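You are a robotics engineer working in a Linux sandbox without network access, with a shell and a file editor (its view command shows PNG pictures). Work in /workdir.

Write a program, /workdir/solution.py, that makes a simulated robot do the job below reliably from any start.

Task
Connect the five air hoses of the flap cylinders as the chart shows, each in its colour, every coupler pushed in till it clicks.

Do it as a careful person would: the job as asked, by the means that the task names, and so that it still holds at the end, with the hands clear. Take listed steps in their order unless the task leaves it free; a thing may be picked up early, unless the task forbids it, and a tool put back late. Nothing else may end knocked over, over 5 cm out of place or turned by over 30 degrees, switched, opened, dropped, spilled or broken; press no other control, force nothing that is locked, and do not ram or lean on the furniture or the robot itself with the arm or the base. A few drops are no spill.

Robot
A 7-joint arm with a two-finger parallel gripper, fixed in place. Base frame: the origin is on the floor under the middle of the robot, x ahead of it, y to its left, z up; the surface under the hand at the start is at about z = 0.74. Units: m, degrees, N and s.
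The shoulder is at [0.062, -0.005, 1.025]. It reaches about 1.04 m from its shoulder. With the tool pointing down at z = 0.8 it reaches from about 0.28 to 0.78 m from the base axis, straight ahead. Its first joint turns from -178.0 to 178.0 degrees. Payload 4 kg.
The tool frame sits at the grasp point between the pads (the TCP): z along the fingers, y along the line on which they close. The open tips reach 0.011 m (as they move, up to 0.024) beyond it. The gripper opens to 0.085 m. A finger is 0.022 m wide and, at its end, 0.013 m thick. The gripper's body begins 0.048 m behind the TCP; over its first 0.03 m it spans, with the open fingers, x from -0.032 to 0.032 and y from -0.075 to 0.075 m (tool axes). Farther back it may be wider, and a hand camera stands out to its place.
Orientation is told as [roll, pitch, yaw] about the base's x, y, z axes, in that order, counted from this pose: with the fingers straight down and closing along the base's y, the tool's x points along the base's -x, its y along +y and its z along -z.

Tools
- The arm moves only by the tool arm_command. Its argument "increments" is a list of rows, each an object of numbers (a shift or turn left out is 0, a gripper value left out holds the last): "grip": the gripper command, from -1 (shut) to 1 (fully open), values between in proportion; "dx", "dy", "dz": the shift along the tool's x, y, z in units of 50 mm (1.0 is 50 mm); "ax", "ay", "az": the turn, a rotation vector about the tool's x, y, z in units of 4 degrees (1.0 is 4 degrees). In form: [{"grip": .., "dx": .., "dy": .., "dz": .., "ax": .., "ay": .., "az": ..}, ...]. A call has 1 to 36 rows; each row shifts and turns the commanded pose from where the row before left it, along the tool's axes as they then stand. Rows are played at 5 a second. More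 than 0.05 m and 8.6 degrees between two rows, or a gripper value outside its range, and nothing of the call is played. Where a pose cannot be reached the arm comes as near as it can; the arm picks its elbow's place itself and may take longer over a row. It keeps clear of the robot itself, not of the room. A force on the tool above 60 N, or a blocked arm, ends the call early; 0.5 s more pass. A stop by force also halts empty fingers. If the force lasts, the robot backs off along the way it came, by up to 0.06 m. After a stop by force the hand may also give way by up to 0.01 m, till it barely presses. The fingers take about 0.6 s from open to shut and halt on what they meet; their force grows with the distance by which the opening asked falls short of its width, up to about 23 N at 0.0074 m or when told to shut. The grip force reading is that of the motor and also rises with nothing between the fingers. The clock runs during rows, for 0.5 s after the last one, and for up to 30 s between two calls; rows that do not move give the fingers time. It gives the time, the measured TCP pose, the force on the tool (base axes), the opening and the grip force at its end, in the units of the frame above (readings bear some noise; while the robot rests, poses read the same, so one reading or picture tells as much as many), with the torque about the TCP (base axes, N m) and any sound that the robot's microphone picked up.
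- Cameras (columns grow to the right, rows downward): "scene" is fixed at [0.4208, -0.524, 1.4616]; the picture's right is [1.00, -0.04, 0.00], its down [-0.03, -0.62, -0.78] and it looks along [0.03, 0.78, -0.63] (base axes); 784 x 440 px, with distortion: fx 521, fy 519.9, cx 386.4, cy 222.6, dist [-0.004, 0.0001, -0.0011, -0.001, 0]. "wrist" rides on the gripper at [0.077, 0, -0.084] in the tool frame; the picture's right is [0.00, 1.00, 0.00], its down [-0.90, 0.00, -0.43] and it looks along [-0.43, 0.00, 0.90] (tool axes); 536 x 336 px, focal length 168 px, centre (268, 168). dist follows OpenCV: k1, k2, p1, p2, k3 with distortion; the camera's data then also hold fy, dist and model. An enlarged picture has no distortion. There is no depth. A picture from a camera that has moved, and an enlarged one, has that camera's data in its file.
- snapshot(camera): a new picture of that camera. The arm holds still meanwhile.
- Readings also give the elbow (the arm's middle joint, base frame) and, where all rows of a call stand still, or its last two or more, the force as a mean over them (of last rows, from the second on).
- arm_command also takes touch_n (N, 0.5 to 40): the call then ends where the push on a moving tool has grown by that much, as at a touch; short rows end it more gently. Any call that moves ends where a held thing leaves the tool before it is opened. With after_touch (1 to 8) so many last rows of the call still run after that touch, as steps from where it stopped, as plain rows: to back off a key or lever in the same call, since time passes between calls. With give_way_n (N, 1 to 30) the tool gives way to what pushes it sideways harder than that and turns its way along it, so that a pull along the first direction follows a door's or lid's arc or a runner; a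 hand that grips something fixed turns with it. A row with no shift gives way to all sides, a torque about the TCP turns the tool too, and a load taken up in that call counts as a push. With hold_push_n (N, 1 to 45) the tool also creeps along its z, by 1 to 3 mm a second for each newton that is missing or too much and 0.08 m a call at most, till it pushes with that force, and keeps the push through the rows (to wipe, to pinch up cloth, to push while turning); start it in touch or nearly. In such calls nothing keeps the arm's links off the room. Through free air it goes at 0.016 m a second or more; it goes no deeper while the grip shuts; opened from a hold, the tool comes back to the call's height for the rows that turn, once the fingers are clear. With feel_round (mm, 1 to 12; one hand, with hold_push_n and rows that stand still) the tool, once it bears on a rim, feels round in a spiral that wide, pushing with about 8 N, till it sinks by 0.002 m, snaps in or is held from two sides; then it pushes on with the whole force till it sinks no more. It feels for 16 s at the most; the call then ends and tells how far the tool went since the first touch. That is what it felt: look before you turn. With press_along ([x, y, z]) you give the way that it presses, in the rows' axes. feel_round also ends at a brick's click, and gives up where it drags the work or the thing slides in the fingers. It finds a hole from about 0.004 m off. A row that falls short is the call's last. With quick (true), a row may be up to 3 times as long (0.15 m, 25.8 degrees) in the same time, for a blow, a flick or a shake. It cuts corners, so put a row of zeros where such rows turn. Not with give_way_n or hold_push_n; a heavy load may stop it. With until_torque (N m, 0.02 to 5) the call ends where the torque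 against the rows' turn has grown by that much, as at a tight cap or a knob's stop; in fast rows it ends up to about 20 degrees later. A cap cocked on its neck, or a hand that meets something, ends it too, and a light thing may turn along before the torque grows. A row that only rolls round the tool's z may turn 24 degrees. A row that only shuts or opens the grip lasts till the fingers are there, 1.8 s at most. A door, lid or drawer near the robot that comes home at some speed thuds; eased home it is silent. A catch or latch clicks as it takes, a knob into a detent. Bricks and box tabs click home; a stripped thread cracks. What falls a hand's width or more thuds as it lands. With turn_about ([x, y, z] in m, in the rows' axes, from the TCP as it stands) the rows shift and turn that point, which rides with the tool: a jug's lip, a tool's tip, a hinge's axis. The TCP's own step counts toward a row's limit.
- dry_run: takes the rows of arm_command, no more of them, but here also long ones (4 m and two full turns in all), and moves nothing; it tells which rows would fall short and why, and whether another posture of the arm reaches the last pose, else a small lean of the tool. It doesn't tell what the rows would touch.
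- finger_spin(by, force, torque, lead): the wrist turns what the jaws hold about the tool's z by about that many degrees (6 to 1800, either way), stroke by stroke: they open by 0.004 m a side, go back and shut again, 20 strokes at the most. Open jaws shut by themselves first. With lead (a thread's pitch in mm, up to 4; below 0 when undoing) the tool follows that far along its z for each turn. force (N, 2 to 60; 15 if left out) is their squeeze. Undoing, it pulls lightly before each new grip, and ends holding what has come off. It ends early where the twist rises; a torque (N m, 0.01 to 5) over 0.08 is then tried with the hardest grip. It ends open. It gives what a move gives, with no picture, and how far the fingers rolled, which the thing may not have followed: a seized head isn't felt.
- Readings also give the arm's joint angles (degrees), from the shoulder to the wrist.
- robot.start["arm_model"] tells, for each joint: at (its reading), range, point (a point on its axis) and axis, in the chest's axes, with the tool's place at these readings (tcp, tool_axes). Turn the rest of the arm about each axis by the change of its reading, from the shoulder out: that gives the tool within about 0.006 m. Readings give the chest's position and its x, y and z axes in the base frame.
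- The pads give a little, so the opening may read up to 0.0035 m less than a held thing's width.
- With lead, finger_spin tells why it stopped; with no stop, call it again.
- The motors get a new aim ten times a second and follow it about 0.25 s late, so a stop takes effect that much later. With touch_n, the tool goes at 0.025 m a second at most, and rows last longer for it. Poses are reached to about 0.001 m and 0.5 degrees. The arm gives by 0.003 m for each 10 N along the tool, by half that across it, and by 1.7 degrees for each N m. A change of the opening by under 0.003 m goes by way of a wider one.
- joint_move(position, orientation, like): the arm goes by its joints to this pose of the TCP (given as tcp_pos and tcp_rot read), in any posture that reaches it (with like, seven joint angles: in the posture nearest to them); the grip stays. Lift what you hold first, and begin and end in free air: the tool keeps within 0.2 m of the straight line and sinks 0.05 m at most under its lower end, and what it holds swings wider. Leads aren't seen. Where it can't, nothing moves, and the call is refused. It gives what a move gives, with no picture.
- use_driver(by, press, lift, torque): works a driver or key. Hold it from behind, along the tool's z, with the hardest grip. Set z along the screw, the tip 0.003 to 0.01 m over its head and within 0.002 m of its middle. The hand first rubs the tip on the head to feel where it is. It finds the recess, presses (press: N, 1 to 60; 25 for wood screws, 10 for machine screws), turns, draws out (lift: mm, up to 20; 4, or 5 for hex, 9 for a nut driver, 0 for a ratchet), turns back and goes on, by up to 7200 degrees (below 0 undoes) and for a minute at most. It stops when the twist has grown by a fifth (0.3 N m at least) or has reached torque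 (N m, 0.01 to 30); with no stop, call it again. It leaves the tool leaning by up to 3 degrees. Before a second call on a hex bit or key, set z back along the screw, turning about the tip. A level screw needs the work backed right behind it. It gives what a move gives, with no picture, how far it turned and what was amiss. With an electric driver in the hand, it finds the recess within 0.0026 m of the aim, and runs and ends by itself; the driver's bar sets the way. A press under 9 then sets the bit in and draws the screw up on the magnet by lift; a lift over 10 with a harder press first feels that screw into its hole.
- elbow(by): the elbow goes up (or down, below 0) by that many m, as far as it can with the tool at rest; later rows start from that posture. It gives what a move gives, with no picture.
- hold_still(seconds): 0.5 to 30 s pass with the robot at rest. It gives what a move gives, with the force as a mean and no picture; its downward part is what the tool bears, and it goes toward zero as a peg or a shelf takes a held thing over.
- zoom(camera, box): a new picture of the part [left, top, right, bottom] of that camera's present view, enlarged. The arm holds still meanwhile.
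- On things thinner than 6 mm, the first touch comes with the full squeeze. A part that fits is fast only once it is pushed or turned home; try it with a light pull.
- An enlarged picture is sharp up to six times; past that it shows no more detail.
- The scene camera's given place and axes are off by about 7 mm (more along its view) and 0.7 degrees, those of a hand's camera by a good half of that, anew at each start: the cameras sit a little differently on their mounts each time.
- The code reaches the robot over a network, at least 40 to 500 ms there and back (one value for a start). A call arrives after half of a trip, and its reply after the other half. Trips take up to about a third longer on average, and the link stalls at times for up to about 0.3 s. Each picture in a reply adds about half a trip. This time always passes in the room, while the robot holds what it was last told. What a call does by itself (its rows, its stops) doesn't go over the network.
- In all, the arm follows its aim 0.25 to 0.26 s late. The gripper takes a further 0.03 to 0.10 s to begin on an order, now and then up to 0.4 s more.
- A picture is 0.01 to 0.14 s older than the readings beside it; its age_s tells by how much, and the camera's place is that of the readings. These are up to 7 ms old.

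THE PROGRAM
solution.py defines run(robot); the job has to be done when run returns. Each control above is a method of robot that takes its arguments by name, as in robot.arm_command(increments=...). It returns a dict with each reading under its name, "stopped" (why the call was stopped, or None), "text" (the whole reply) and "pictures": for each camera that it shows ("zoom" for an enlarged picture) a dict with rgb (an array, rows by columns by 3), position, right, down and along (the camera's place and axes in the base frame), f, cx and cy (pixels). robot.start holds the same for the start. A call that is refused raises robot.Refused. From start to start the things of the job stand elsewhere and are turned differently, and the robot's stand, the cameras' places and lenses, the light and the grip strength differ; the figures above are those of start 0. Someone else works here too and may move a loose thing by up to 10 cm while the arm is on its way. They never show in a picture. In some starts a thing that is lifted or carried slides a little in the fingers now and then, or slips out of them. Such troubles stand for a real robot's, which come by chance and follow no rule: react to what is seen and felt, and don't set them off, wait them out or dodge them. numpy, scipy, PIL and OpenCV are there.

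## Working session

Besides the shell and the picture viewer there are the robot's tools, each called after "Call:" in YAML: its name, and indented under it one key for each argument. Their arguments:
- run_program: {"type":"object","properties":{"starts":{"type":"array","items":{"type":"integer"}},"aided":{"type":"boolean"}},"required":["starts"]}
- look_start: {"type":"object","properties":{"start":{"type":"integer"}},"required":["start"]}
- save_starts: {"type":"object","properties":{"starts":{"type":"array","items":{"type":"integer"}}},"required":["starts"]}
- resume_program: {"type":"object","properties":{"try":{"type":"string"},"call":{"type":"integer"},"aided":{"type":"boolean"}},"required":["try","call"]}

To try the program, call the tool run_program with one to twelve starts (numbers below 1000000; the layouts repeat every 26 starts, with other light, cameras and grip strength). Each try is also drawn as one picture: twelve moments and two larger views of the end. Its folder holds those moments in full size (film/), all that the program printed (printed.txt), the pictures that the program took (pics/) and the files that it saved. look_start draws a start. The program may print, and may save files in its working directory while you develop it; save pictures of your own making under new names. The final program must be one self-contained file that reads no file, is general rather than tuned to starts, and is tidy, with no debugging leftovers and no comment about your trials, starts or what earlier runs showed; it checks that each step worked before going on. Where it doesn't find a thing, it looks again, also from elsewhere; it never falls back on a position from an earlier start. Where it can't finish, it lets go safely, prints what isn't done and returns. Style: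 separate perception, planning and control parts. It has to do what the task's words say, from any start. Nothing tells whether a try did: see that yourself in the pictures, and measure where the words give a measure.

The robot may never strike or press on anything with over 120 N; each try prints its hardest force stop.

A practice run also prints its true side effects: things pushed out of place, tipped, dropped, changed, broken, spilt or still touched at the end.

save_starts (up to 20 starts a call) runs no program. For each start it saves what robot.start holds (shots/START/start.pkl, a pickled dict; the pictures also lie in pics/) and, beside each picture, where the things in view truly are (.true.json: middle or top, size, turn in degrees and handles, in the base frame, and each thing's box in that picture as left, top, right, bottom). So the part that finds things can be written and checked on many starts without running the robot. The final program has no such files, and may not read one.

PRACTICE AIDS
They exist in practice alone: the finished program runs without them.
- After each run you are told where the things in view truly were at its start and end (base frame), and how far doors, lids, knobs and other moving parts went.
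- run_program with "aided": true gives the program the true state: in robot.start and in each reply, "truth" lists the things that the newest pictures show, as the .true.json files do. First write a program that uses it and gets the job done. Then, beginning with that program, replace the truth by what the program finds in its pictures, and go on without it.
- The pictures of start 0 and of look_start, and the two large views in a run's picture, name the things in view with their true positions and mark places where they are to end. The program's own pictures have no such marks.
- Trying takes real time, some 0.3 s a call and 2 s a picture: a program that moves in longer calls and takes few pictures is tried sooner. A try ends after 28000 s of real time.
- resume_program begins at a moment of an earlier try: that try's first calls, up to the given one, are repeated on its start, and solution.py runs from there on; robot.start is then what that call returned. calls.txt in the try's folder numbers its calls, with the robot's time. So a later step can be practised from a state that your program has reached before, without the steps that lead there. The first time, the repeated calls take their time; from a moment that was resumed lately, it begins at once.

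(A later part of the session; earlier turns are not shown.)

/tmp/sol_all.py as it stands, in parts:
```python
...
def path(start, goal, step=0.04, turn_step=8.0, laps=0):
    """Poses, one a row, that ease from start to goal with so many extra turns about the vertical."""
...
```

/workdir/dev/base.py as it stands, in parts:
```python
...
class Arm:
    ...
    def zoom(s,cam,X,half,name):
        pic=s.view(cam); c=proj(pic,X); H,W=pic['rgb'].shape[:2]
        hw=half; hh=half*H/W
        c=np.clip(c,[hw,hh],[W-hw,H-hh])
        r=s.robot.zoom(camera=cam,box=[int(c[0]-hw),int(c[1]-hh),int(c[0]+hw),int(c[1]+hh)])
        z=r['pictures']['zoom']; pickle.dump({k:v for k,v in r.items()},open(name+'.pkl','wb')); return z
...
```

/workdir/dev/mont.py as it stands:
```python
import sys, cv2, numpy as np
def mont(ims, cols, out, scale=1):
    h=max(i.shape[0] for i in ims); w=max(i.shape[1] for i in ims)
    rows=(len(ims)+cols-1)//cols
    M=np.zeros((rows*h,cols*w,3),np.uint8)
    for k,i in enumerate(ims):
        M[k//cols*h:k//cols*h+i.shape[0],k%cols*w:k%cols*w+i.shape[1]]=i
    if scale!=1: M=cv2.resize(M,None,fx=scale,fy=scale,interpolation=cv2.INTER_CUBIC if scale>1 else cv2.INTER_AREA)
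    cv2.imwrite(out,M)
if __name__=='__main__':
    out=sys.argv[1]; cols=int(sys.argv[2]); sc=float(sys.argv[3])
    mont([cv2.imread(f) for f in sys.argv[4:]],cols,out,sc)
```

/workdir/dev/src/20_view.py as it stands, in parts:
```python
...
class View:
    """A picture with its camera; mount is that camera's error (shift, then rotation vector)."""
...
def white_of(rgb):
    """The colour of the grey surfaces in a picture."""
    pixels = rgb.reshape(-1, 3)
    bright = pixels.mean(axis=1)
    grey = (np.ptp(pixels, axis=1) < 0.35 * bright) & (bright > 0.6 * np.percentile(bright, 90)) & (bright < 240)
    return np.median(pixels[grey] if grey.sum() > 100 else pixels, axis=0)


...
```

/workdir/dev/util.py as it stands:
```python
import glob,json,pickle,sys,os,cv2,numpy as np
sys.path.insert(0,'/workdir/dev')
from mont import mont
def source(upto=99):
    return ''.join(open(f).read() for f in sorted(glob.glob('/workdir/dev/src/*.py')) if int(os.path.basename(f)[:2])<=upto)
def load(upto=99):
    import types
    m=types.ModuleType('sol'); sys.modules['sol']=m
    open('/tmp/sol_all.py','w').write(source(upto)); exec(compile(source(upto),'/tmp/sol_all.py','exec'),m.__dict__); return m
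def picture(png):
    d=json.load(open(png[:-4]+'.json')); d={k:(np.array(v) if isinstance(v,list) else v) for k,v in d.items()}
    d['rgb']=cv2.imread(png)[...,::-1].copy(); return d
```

View /workdir/dev/a.png

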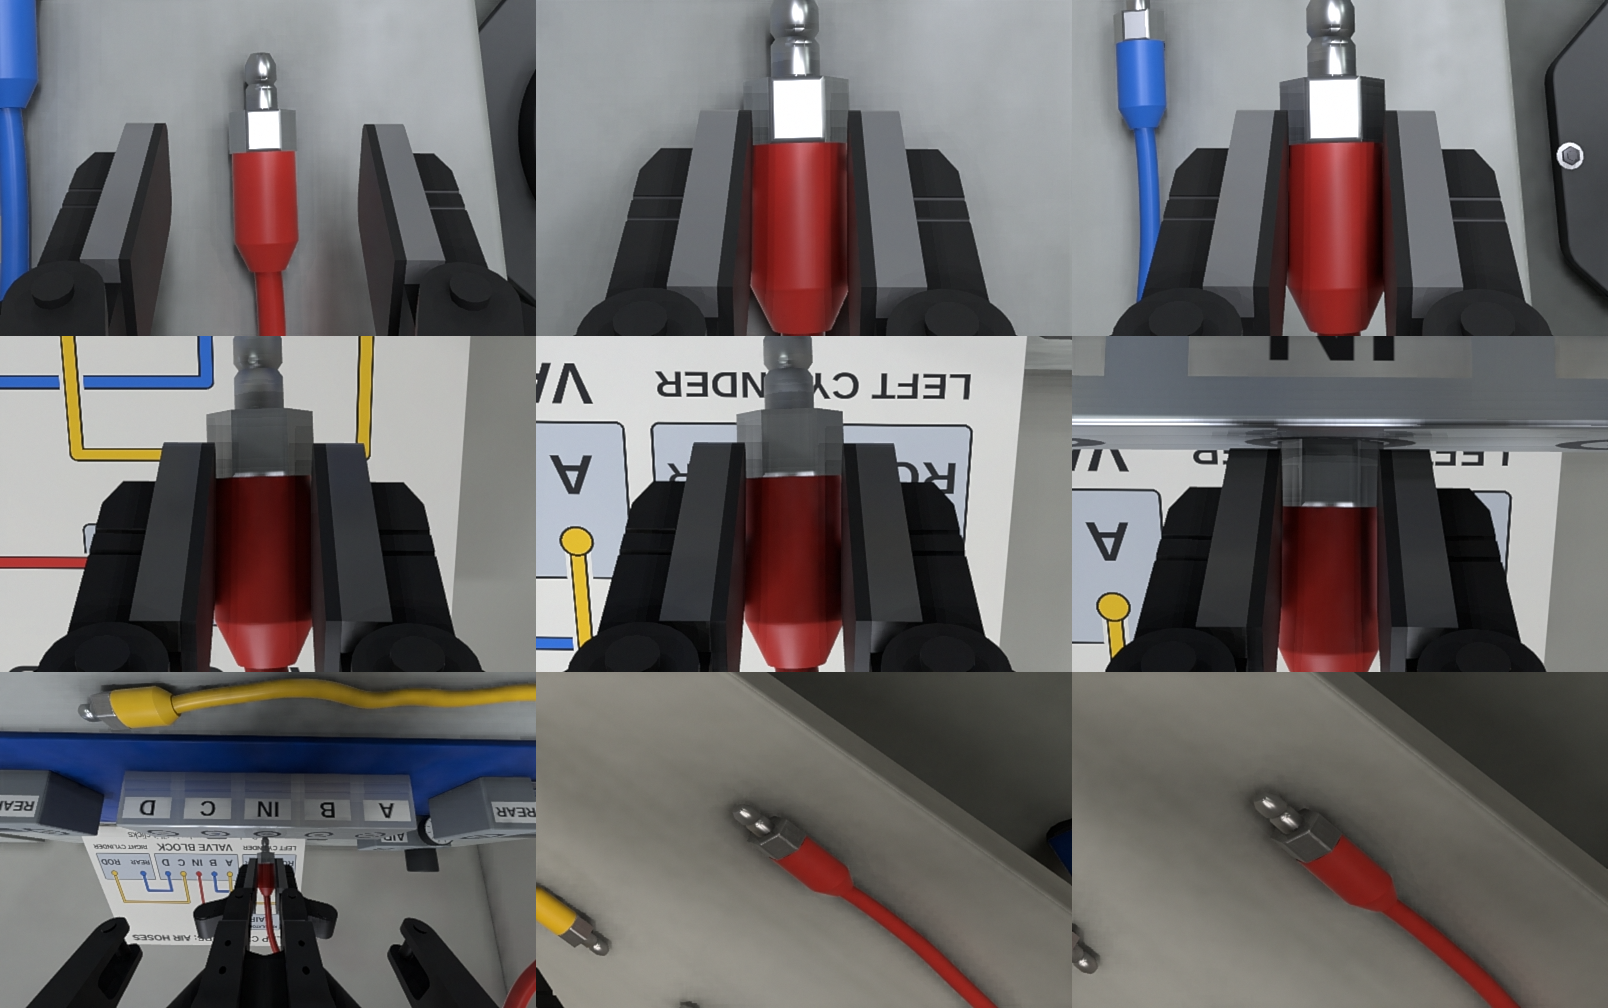

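View /workdir/dev/b.png

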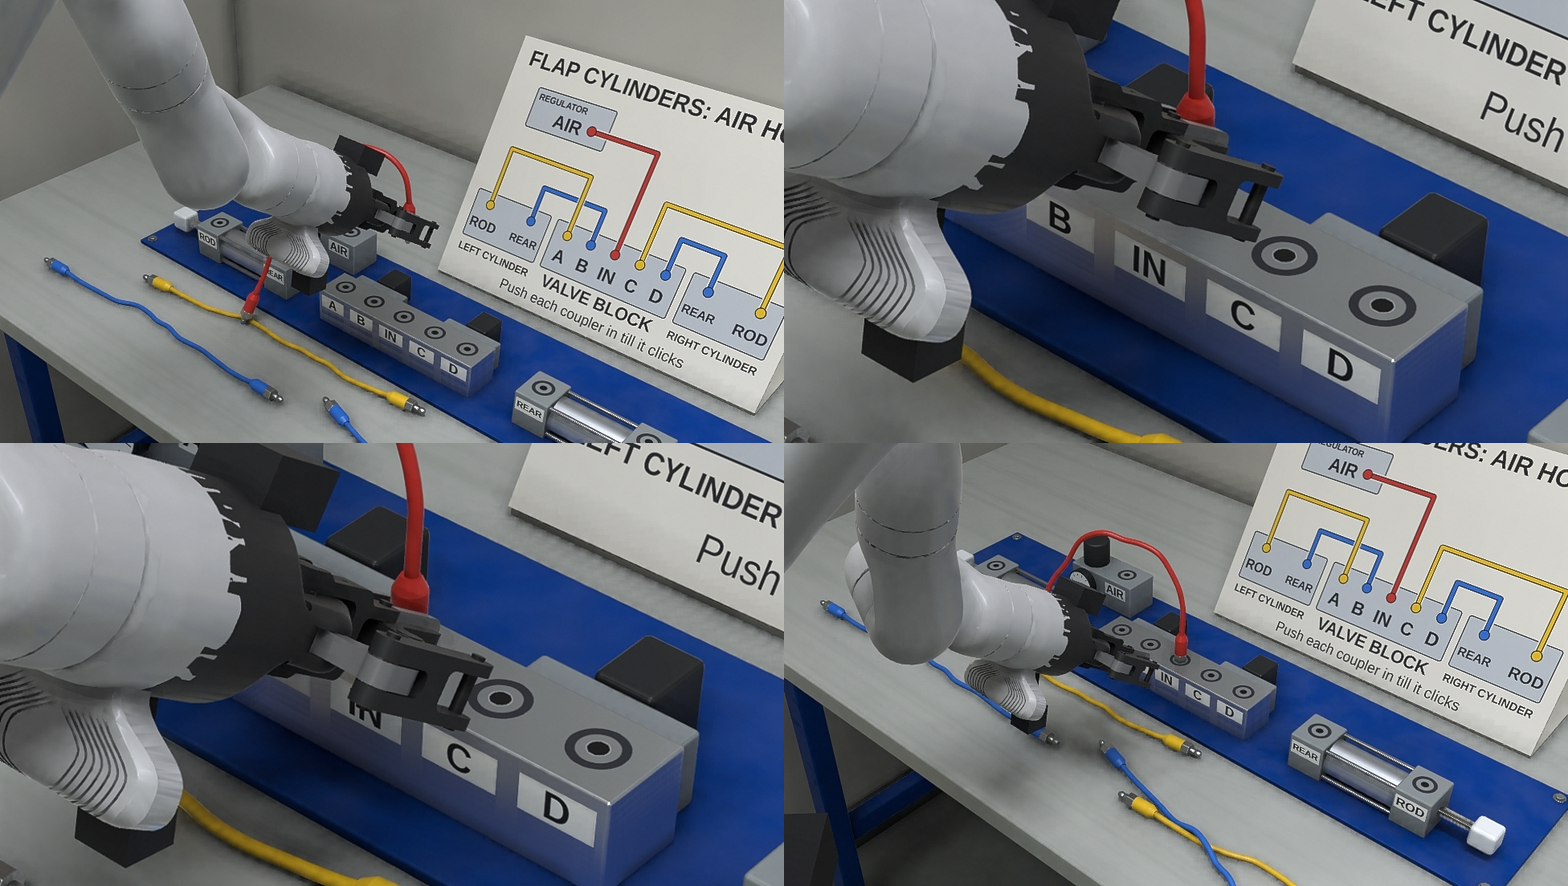

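```bash
cd /workdir/dev && cat > t7.py <<'E'
from util import *
S=load()
ims=[]
for s in range(26):
    d=pickle.load(open(f'/workdir/shots/{s}/start.pkl','rb')); v=S.View(d['pictures']['wrist'])
    w=S.white_of(v.rgb); x=cv2.GaussianBlur(v.rgb,(0,0),0.7)/w
    R,G,B=np.moveaxis(x,-1,0)
    sat=(x.max(-1)-x.min(-1))/(x.max(-1)+0.02)
    blue=(B>R+0.25)&(sat>0.55)
    h=((G-R)/(B-R+1e-6))[blue]
    hist=np.histogram(h,np.arange(0.15,0.55,0.02))[0]
    red=(R>G*2)&(R>B*2)&(R>0.3); yel=(R>2*B)&(G>1.8*B)&(R>0.4)
    f=lambda m:np.median(x[m],axis=0).round(2).tolist() if m.sum()>10 else None
    hh=(G-R)/(B-R+1e-6); pk=0.16+0.02*hist.argmax()
    print(s,w.round(),'plate',f(blue&(hh<pk+0.04)),'hose',f(blue&(hh>pk+0.08)),'red',f(red),'yel',f(yel),' '.join('%d'%np.log2(k+1) for k in hist))
    ims.append(v.rgb[...,::-1].astype(np.uint8))
mont(ims,5,'a.png',0.7)
E
python3 t7.py
```

```text
0 [143. 147. 147.] plate [0.15000000596046448, 0.3499999940395355, 0.7699999809265137] hose None red [1.0399999618530273, 0.4300000071525574, 0.41999998688697815] yel [1.2300000190734863, 1.0299999713897705, 0.5099999904632568] 0 0 0 1 5 8 10 12 12 11 9 6 0 0 0 0 0 0 0
1 [168. 170. 158.] plate [0.17000000178813934, 0.3700000047683716, 0.7900000214576721] hose [0.05999999865889549, 0.20999999344348907, 0.41999998688697815] red [1.0, 0.46000000834465027, 0.4399999976158142] yel [1.090000033378601, 0.9300000071525574, 0.46000000834465027] 0 0 0 2 5 8 9 11 11 10 8 6 5 3 0 0 0 0 0
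2 [153. 162. 164.] plate [0.15000000596046448, 0.3499999940395355, 0.7699999809265137] hose None red [0.9599999785423279, 0.4300000071525574, 0.41999998688697815] yel [1.190000057220459, 1.0099999904632568, 0.49000000953674316] 0 0 0 1 4 7 10 11 11 11 9 6 0 0 0 0 0 0 0
3 [137. 147. 148.] plate [0.14000000059604645, 0.33000001311302185, 0.7300000190734863] hose [0.05000000074505806, 0.1899999976158142, 0.4000000059604645] red [0.949999988079071, 0.41999998688697815, 0.4099999964237213] yel [0.9800000190734863, 0.8399999737739563, 0.4000000059604645] 0 0 0 0 1 6 8 10 11 10 8 6 6 3 0 0 0 0 0
4 [108. 105.  98.] plate [0.15000000596046448, 0.3499999940395355, 0.8100000023841858] hose None red [1.149999976158142, 0.4699999988079071, 0.44999998807907104] yel [1.2799999713897705, 1.090000033378601, 0.5099999904632568] 0 0 1 4 7 9 10 11 10 9 6 0 0 0 0 0 0 0 0
5 [117. 119. 107.] plate [0.17000000178813934, 0.36000001430511475, 0.800000011920929] hose None red [1.2200000286102295, 0.44999998807907104, 0.4399999976158142] yel [1.2400000095367432, 1.059999942779541, 0.5] 0 0 0 1 6 9 11 11 10 9 6 2 0 0 0 0 0 0 0
6 [188. 188. 175.] plate [0.20000000298023224, 0.4099999964237213, 0.8700000047683716] hose [0.05999999865889549, 0.20000000298023224, 0.4099999964237213] red [1.090000033378601, 0.44999998807907104, 0.4300000071525574] yel [1.0700000524520874, 0.9200000166893005, 0.4399999976158142] 0 0 0 2 6 7 9 10 10 9 9 6 5 3 2 0 0 0 0
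7 [112. 120. 122.] plate [0.14000000059604645, 0.3499999940395355, 0.7799999713897705] hose [0.05000000074505806, 0.20999999344348907, 0.4300000071525574] red [1.2300000190734863, 0.47999998927116394, 0.44999998807907104] yel [1.1200000047683716, 0.949999988079071, 0.4699999988079071] 0 0 0 2 5 8 9 10 11 10 8 6 5 2 0 0 0 0 0
8 [117. 122. 114.] plate [0.15000000596046448, 0.3700000047683716, 0.8299999833106995] hose [0.05000000074505806, 0.20000000298023224, 0.41999998688697815] red [1.0, 0.38999998569488525, 0.3499999940395355] yel [1.340000033378601, 1.1100000143051147, 0.5400000214576721] 0 0 0 0 2 5 8 10 11 10 9 6 4 2 0 0 0 0 0
9 [ 98. 104. 100.] plate [0.17000000178813934, 0.38999998569488525, 0.8899999856948853] hose None red [1.3600000143051147, 0.5199999809265137, 0.5199999809265137] yel [1.2899999618530273, 1.0700000524520874, 0.5099999904632568] 0 0 0 4 6 8 10 10 10 8 5 0 0 0 0 0 0 0 0
10 [125. 128. 128.] plate [0.1599999964237213, 0.3700000047683716, 0.8199999928474426] hose None red [1.0099999904632568, 0.46000000834465027, 0.4399999976158142] yel [1.1299999952316284, 0.9700000286102295, 0.46000000834465027] 0 0 0 2 6 8 9 10 11 10 9 5 0 0 0 0 0 0 0
11 [154. 162. 160.] plate [0.1599999964237213, 0.36000001430511475, 0.7799999713897705] hose [0.07000000029802322, 0.23999999463558197, 0.47999998927116394] red [0.9700000286102295, 0.4399999976158142, 0.41999998688697815] yel [1.1799999475479126, 1.0099999904632568, 0.5099999904632568] 0 0 0 1 4 7 9 10 11 10 8 5 6 5 2 0 0 0 0
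12 [145. 154. 153.] plate [0.20999999344348907, 0.4099999964237213, 0.8999999761581421] hose None red [1.1399999856948853, 0.5, 0.5] yel [1.4199999570846558, 1.2000000476837158, 0.5899999737739563] 0 0 0 0 6 9 11 11 10 9 6 3 0 0 0 0 0 0 0
13 [111. 115. 114.] plate [0.1599999964237213, 0.3700000047683716, 0.8399999737739563] hose None red [0.9700000286102295, 0.38999998569488525, 0.3799999952316284] yel [1.340000033378601, 1.1399999856948853, 0.550000011920929] 0 0 1 3 5 8 10 11 11 9 7 0 0 0 0 0 0 0 0
14 [98. 99. 99.] plate [0.15000000596046448, 0.3799999952316284, 0.8799999952316284] hose None red [0.9900000095367432, 0.44999998807907104, 0.4399999976158142] yel [1.3300000429153442, 1.100000023841858, 0.5299999713897705] 0 2 3 5 7 8 10 11 11 10 8 1 0 0 0 0 0 0 0
15 [122. 124. 120.] plate [0.20999999344348907, 0.4399999976158142, 0.9599999785423279] hose None red [1.0, 0.3700000047683716, 0.3499999940395355] yel [1.2699999809265137, 1.0700000524520874, 0.550000011920929] 0 0 0 3 6 8 9 10 10 9 6 4 1 0 0 0 0 0 0
16 [144. 148. 146.] plate [0.1899999976158142, 0.38999998569488525, 0.8500000238418579] hose [0.05999999865889549, 0.20000000298023224, 0.41999998688697815] red [1.0099999904632568, 0.46000000834465027, 0.4399999976158142] yel [1.0800000429153442, 0.9200000166893005, 0.44999998807907104] 0 0 0 0 4 8 9 11 10 9 8 6 4 1 0 0 0 0 0
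17 [139. 137. 130.] plate [0.1599999964237213, 0.3499999940395355, 0.7900000214576721] hose [0.05000000074505806, 0.2199999988079071, 0.4699999988079071] red [0.9800000190734863, 0.44999998807907104, 0.41999998688697815] yel [1.25, 1.090000033378601, 0.5400000214576721] 0 0 0 0 2 7 9 11 11 10 8 5 5 4 0 0 0 0 0
18 [113. 113.  99.] plate [0.17000000178813934, 0.3799999952316284, 0.8700000047683716] hose None red [1.0700000524520874, 0.4300000071525574, 0.4099999964237213] yel [1.309999942779541, 1.0700000524520874, 0.5199999809265137] 0 1 1 4 7 9 10 11 10 9 6 0 0 0 0 0 0 0 0
19 [161. 167. 165.] plate [0.11999999731779099, 0.28999999165534973, 0.6399999856948853] hose None red [0.800000011920929, 0.30000001192092896, 0.28999999165534973] yel [1.0, 0.8500000238418579, 0.38999998569488525] 0 0 0 0 3 6 10 11 12 11 10 8 0 0 0 0 0 0 0
20 [134. 137. 129.] plate [0.12999999523162842, 0.3199999928474426, 0.7300000190734863] hose None red [0.9700000286102295, 0.41999998688697815, 0.4099999964237213] yel [1.1299999952316284, 0.9399999976158142, 0.44999998807907104] 0 0 0 3 6 8 10 12 12 11 9 5 0 0 0 0 0 0 0
21 [121. 122. 118.] plate [0.15000000596046448, 0.36000001430511475, 0.8100000023841858] hose None red [0.9800000190734863, 0.38999998569488525, 0.36000001430511475] yel [1.2000000476837158, 1.0099999904632568, 0.49000000953674316] 0 0 0 1 3 6 8 10 11 11 9 6 0 0 0 0 0 0 0
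22 [131. 137. 139.] plate [0.18000000715255737, 0.38999998569488525, 0.8500000238418579] hose None red [1.059999942779541, 0.4399999976158142, 0.4399999976158142] yel [1.2599999904632568, 1.059999942779541, 0.5299999713897705] 0 0 0 0 4 7 10 11 11 10 8 6 0 0 0 0 0 0 0
23 [127. 126. 119.] plate [0.14000000059604645, 0.33000001311302185, 0.75] hose None red [1.0399999618530273, 0.41999998688697815, 0.4300000071525574] yel [1.0199999809265137, 0.8500000238418579, 0.38999998569488525] 1 1 0 3 6 8 9 10 11 10 8 2 0 0 0 0 0 0 0
24 [147. 151. 148.] plate [0.18000000715255737, 0.3700000047683716, 0.8100000023841858] hose None red [1.350000023841858, 0.6100000143051147, 0.6000000238418579] yel [1.159999966621399, 0.9800000190734863, 0.4699999988079071] 0 0 0 3 7 9 10 11 11 10 8 5 0 0 0 0 0 0 0
25 [140. 146. 142.] plate [0.1599999964237213, 0.3499999940395355, 0.7799999713897705] hose None red [1.1100000143051147, 0.44999998807907104, 0.4399999976158142] yel [1.1799999475479126, 1.0099999904632568, 0.49000000953674316] 0 0 0 0 3 8 10 11 11 10 8 4 0 0 0 0 0 0 0
```

View /workdir/dev/a.png

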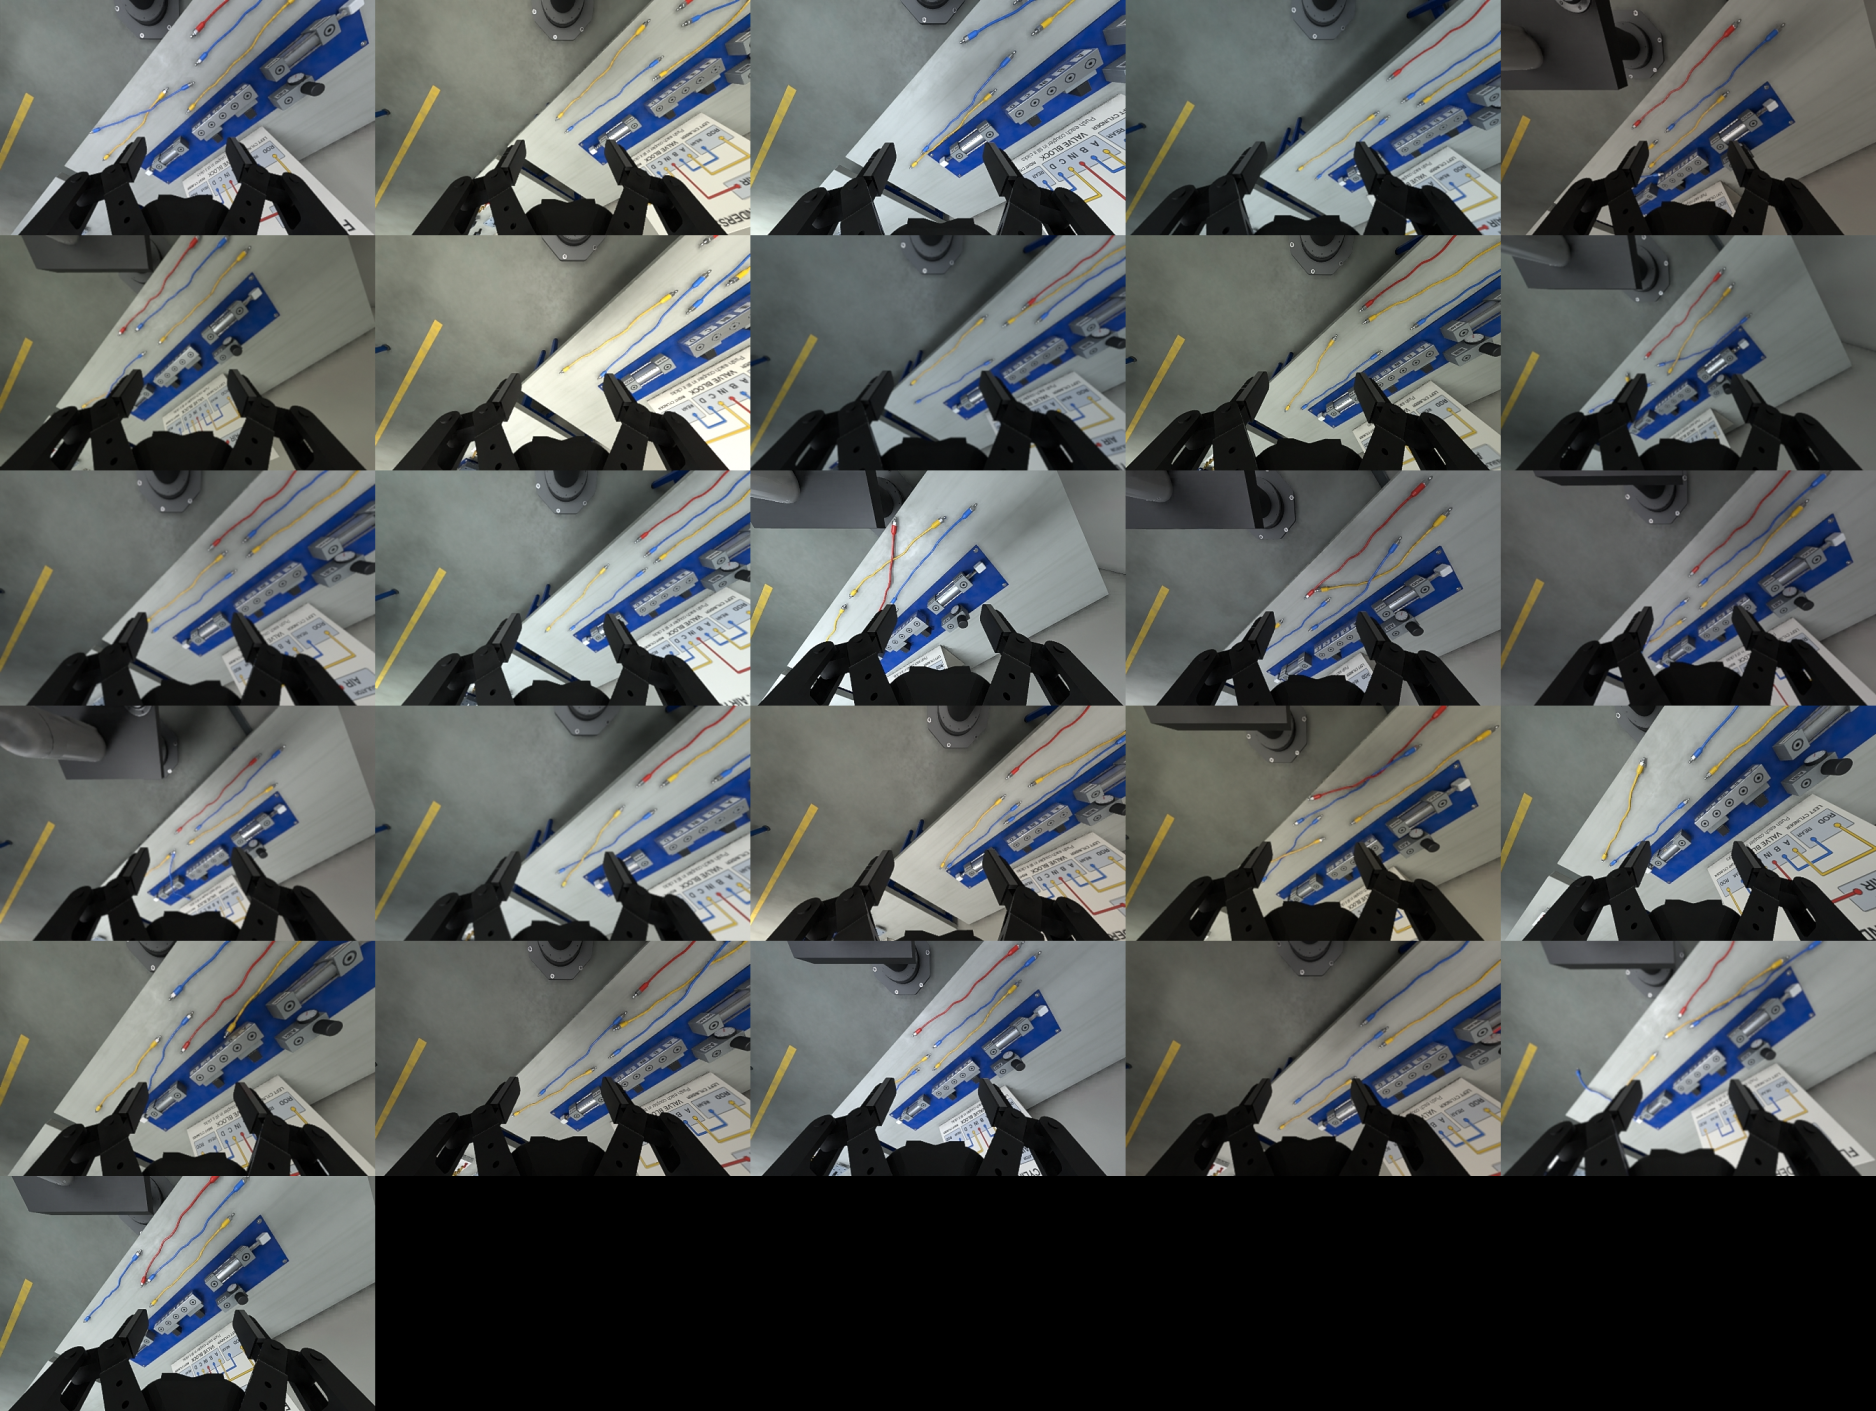

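```bash
cd /workdir/dev && cat > t7.py <<'E'
from util import *
S=load()
ims=[]
fs=['009_start4/pics/%03d_zoom.png'%k for k in (10,15,17,20,22,25)]+['007_start0/pics/%03d_zoom.png'%k for k in (6,)]+[os.path.relpath(f,'/workdir/runs') for f in sorted(glob.glob('/workdir/runs/005_start0/pics/*zoom.png'))[:3]]
for f in fs:
    v=S.View(picture('/workdir/runs/'+f))
    w=S.white_of(v.rgb); x=cv2.GaussianBlur(v.rgb,(0,0),0.7)/w; print(f,w)
    R,G,B=np.moveaxis(x,-1,0)
    sat=(B-R)/(B+0.02)
    blue=(B>R+0.12)&(sat>0.3)
    h=((G-R)/(B-R+1e-6))
    def cm(a,lo,hi): 
        im=cv2.applyColorMap(np.clip((a-lo)/(hi-lo)*255,0,255).astype(np.uint8),cv2.COLORMAP_JET); im[~blue]=0; return im
    ims+= [v.rgb[...,::-1].astype(np.uint8),cm(h,0.2,0.45),cm(G/B,0.25,0.65),cm(B,0.3,1.8)]
mont(ims[:24],4,'a.png',0.8);mont(ims[24:],4,'b.png',0.8)
E
python3 t7.py
```

```text
009_start4/pics/010_zoom.png [147. 144. 136.]
009_start4/pics/015_zoom.png [142. 139. 132.]
009_start4/pics/017_zoom.png [128. 126. 118.]
009_start4/pics/020_zoom.png [162. 159. 150.]
009_start4/pics/022_zoom.png [145. 142. 134.]
009_start4/pics/025_zoom.png [149. 147. 138.]
007_start0/pics/006_zoom.png [151. 155. 158.]
005_start0/pics/004_zoom.png [145. 149. 153.]
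005_start0/pics/009_zoom.png [170. 174. 176.]
005_start0/pics/013_zoom.png [177. 181. 184.]
```

View /workdir/dev/a.png

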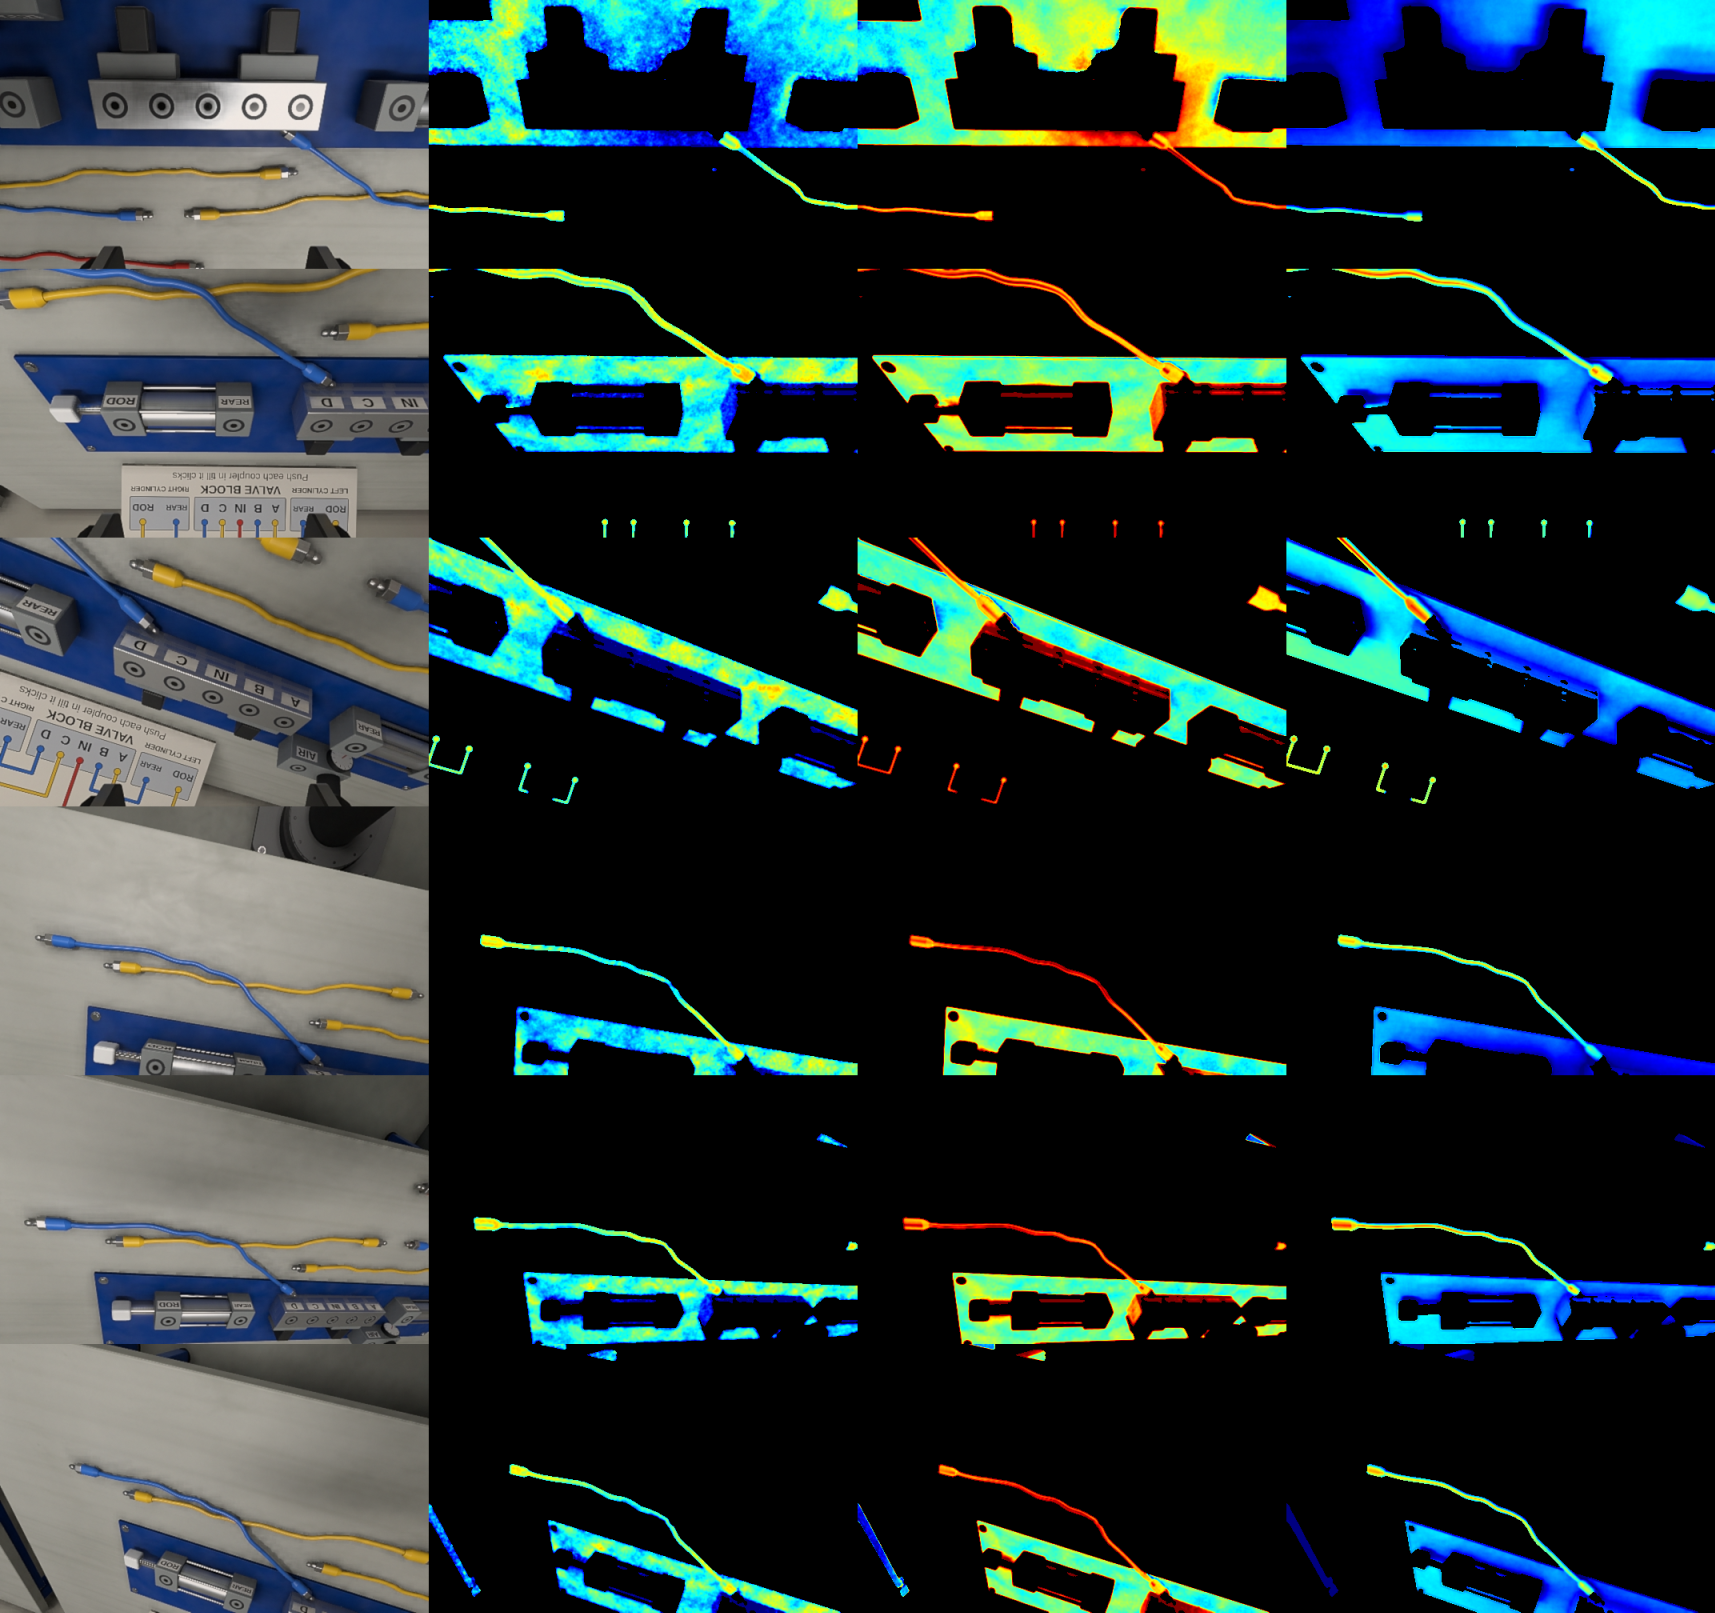

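```bash
cd /workdir/dev && cat > t7.py <<'E'
from util import *
S=load()
ims=[]
fs=['009_start4/pics/%03d_zoom.png'%k for k in (10,15,17,20)]+['007_start0/pics/%03d_zoom.png'%k for k in (6,21)]+[os.path.relpath(f,'/workdir/runs') for f in sorted(glob.glob('/workdir/runs/005_start0/pics/*zoom.png'))[:2]]
fs+=['../shots/%d/pics/000_wrist.png'%k for k in (19,20,6,9)]
for f in fs:
    v=S.View(picture('/workdir/runs/'+f))
    w=S.white_of(v.rgb); x=cv2.GaussianBlur((v.rgb/w)**2.2,(0,0),0.7); print(f,w)
    R,G,B=np.moveaxis(x,-1,0)
    sat=(B-R)/(B+0.01)
    blue=(B>R+0.05)&(sat>0.4)
    h=((G-R)/(B-R+1e-6))
    def cm(a,lo,hi): 
        im=cv2.applyColorMap(np.clip((a-lo)/(hi-lo)*255,0,255).astype(np.uint8),cv2.COLORMAP_JET); im[~blue]=0; return im
    ims+= [v.rgb[...,::-1].astype(np.uint8),cm(h,0.05,0.25)]
mont(ims,4,'a.png',0.8)
E
python3 t7.py
```

```text
009_start4/pics/010_zoom.png [147. 144. 136.]
009_start4/pics/015_zoom.png [142. 139. 132.]
009_start4/pics/017_zoom.png [128. 126. 118.]
009_start4/pics/020_zoom.png [162. 159. 150.]
007_start0/pics/006_zoom.png [151. 155. 158.]
007_start0/pics/021_zoom.png [192. 193. 190.]
005_start0/pics/004_zoom.png [145. 149. 153.]
005_start0/pics/009_zoom.png [170. 174. 176.]
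../shots/19/pics/000_wrist.png [161. 167. 165.]
../shots/20/pics/000_wrist.png [134. 137. 129.]
../shots/6/pics/000_wrist.png [188. 188. 175.]
../shots/9/pics/000_wrist.png [ 98. 104. 100.]
```

View /workdir/dev/a.png

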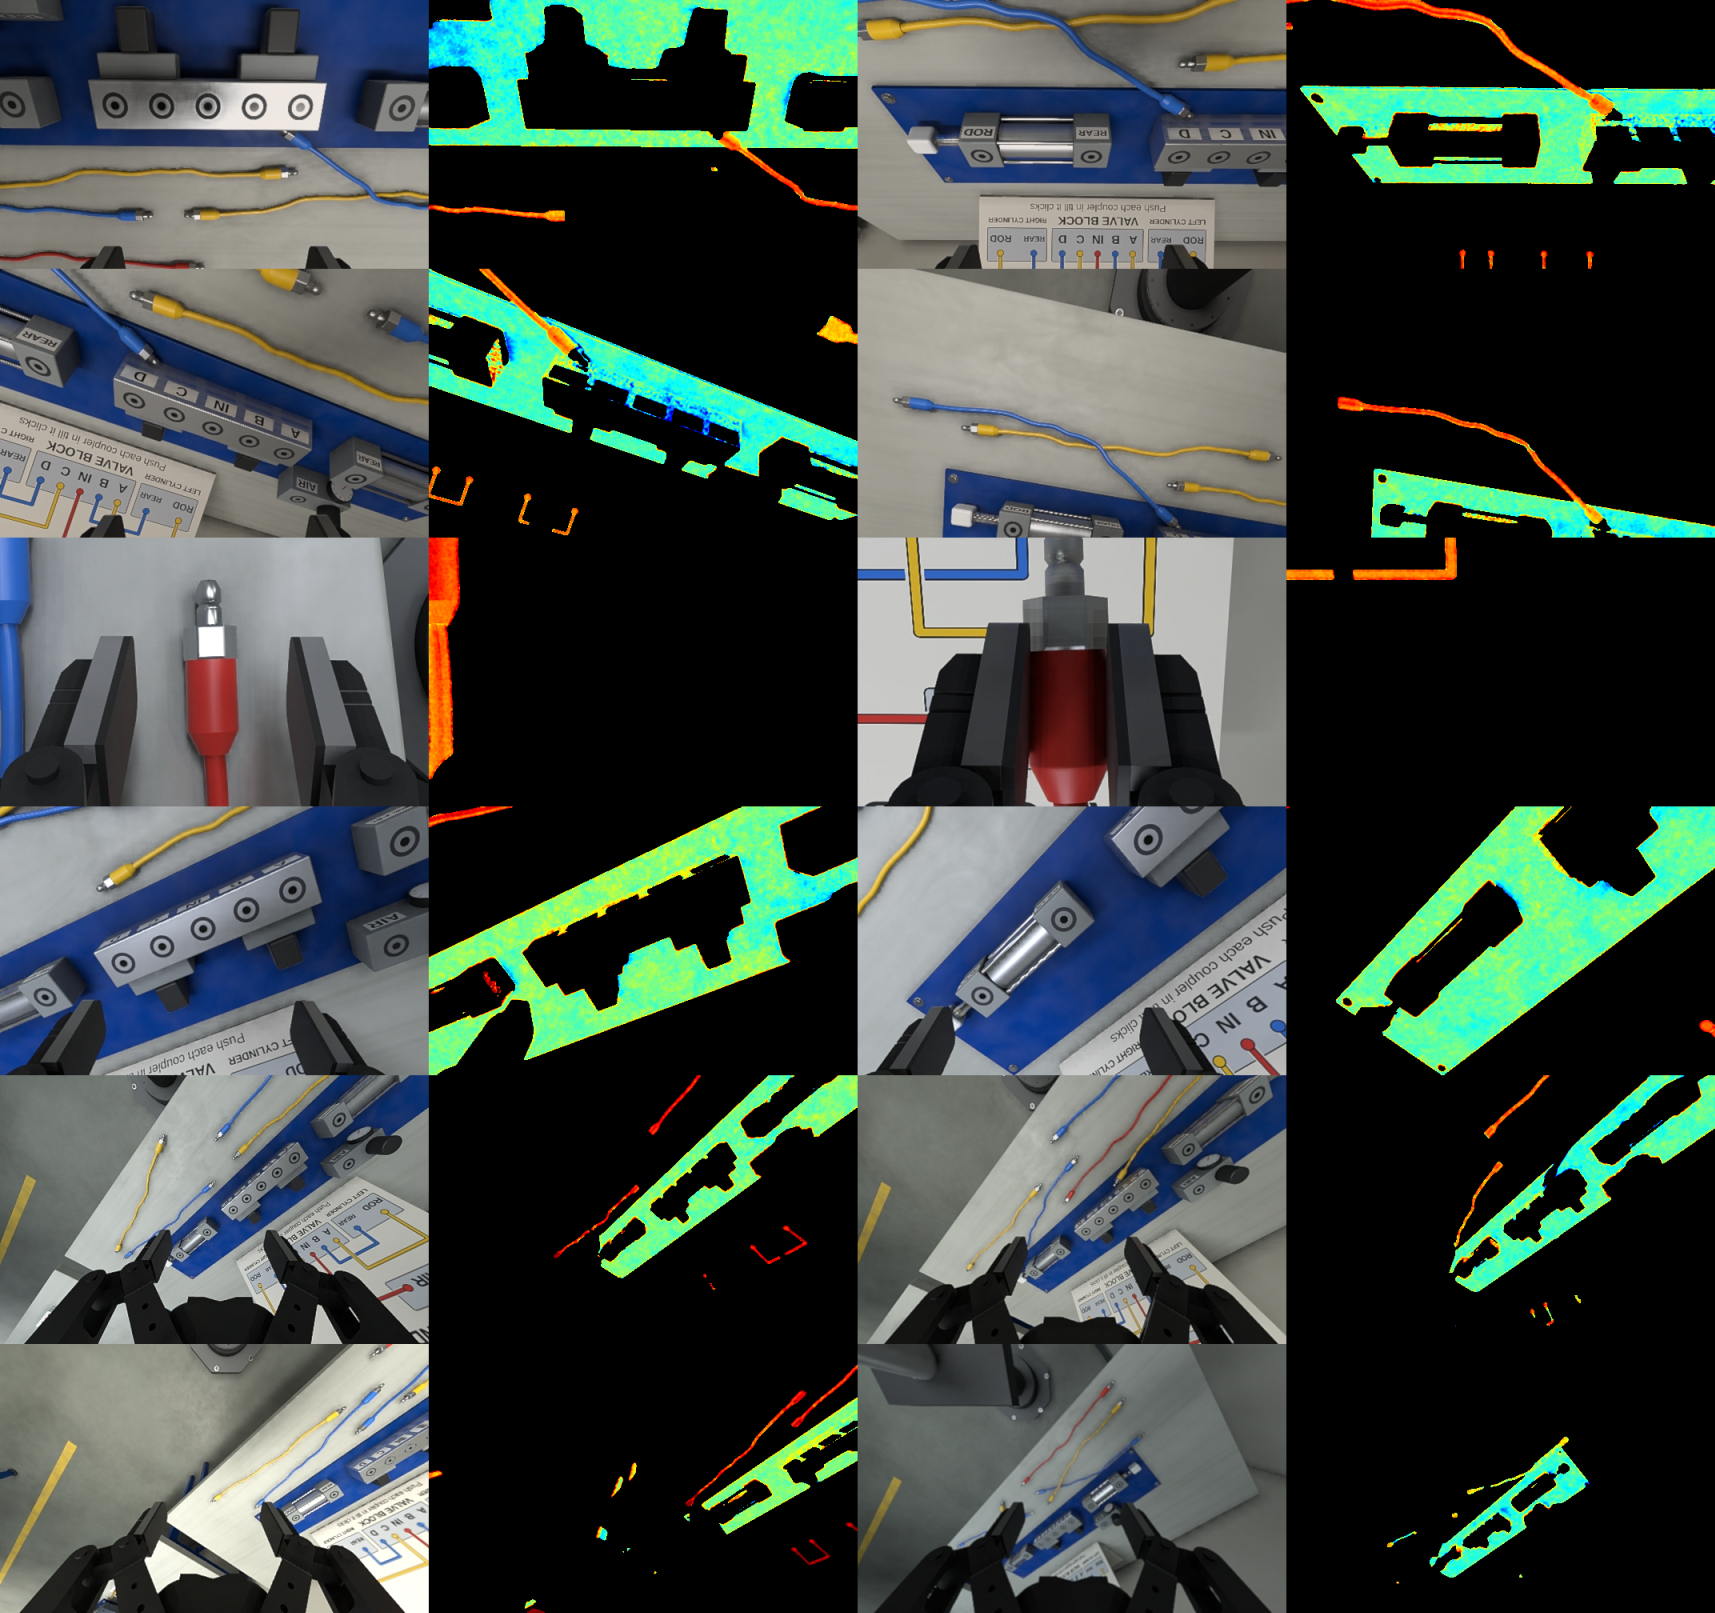

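```bash
cd /workdir/dev && python3 - <<'E'
import cv2,numpy as np,pickle
from mont import mont
P='/workdir/runs/007_start0/pics/'
ims=[]
for k in (11,21,42):
    im=cv2.imread(P+'%03d_zoom.png'%k)[:,170:360]
    im=(255*(im/255.)**0.6).astype(np.uint8)
    ims.append(cv2.resize(im,None,fx=3,fy=3,interpolation=cv2.INTER_NEAREST))
mont(ims,3,'a.png')
im=cv2.imread(P+'021_zoom.png').astype(int)
for y in (160,200,250): print(y,[(x,*im[y-3:y+4,x,::-1].mean(0).round().astype(int).tolist()) for x in list(range(210,224))+list(range(305,317))])
print(pickle.load(open('cal0.pkl','rb')))
E
cat /workdir/runs/007_start0/pics/021_zoom.json
```

```text
160 [(210, 33, 17, 17), (211, 32, 16, 16), (212, 31, 15, 15), (213, 28, 13, 13), (214, 23, 9, 8), (215, 21, 7, 6), (216, 18, 1, 1), (217, 19, 1, 1), (218, 20, 1, 1), (219, 21, 2, 1), (220, 22, 2, 1), (221, 23, 2, 1), (222, 26, 2, 2), (223, 28, 2, 2), (305, 21, 2, 2), (306, 21, 2, 2), (307, 20, 1, 2), (308, 18, 2, 2), (309, 16, 2, 2), (310, 21, 9, 10), (311, 31, 22, 23), (312, 31, 23, 24), (313, 36, 27, 29), (314, 38, 29, 30), (315, 40, 31, 32), (316, 39, 33, 34)]
200 [(210, 34, 19, 20), (211, 34, 18, 18), (212, 31, 15, 15), (213, 26, 10, 10), (214, 21, 6, 5), (215, 25, 8, 8), (216, 19, 1, 1), (217, 19, 1, 1), (218, 21, 2, 1), (219, 23, 2, 1), (220, 25, 2, 0), (221, 28, 2, 1), (222, 31, 3, 2), (223, 33, 3, 3), (305, 26, 2, 2), (306, 25, 3, 2), (307, 23, 2, 2), (308, 22, 2, 3), (309, 19, 1, 2), (310, 17, 3, 3), (311, 28, 17, 17), (312, 28, 18, 18), (313, 33, 22, 23), (314, 37, 26, 27), (315, 39, 28, 29), (316, 42, 31, 31)]
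250 [(210, 39, 19, 20), (211, 37, 18, 18), (212, 33, 14, 14), (213, 27, 9, 9), (214, 25, 7, 7), (215, 20, 2, 2), (216, 20, 1, 1), (217, 23, 2, 1), (218, 27, 3, 2), (219, 31, 3, 2), (220, 35, 3, 3), (221, 40, 5, 4), (222, 44, 5, 4), (223, 47, 6, 5), (305, 28, 3, 3), (306, 26, 3, 2), (307, 25, 2, 3), (308, 23, 2, 3), (309, 21, 2, 3), (310, 20, 3, 3), (311, 29, 16, 17), (312, 30, 18, 19), (313, 36, 24, 25), (314, 40, 28, 28), (315, 42, 29, 30), (316, 44, 32, 32)]
(array([ 2.48709322e-03,  1.22665885e-03, -5.32856140e-03, -1.01197964e-03,
        1.05119437e-03, -7.44308883e-03,  3.77700858e-07]), {'A': array([0.47199619, 0.45395191, 0.78918822]), 'B': array([0.50307433, 0.42289755, 0.78921601]), 'IN': array([0.5342159 , 0.39179603, 0.78931695]), 'C': array([0.56524876, 0.36071103, 0.78950069]), 'D': array([0.59627851, 0.32960896, 0.78955784]), 'Lrear': array([0.40339179, 0.52261742, 0.78887787]), 'Lrod': array([0.31832547, 0.6071312 , 0.78928291]), 'Rrear': array([0.66469575, 0.26113291, 0.78979447]), 'Rrod': array([0.74957724, 0.1761794 , 0.78971651]), 'AIR': array([0.48472869, 0.57558909, 0.78904528])})
{"position": [0.4385, 0.297, 0.9124], "right": [-0.7044, 0.7099, -0.0004], "down": [0.119, 0.1186, 0.9858], "along": [0.6998, 0.6943, -0.168], "f": 1001.7, "cx": 274.0, "cy": 1.2, "age_s": 0.042}
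```

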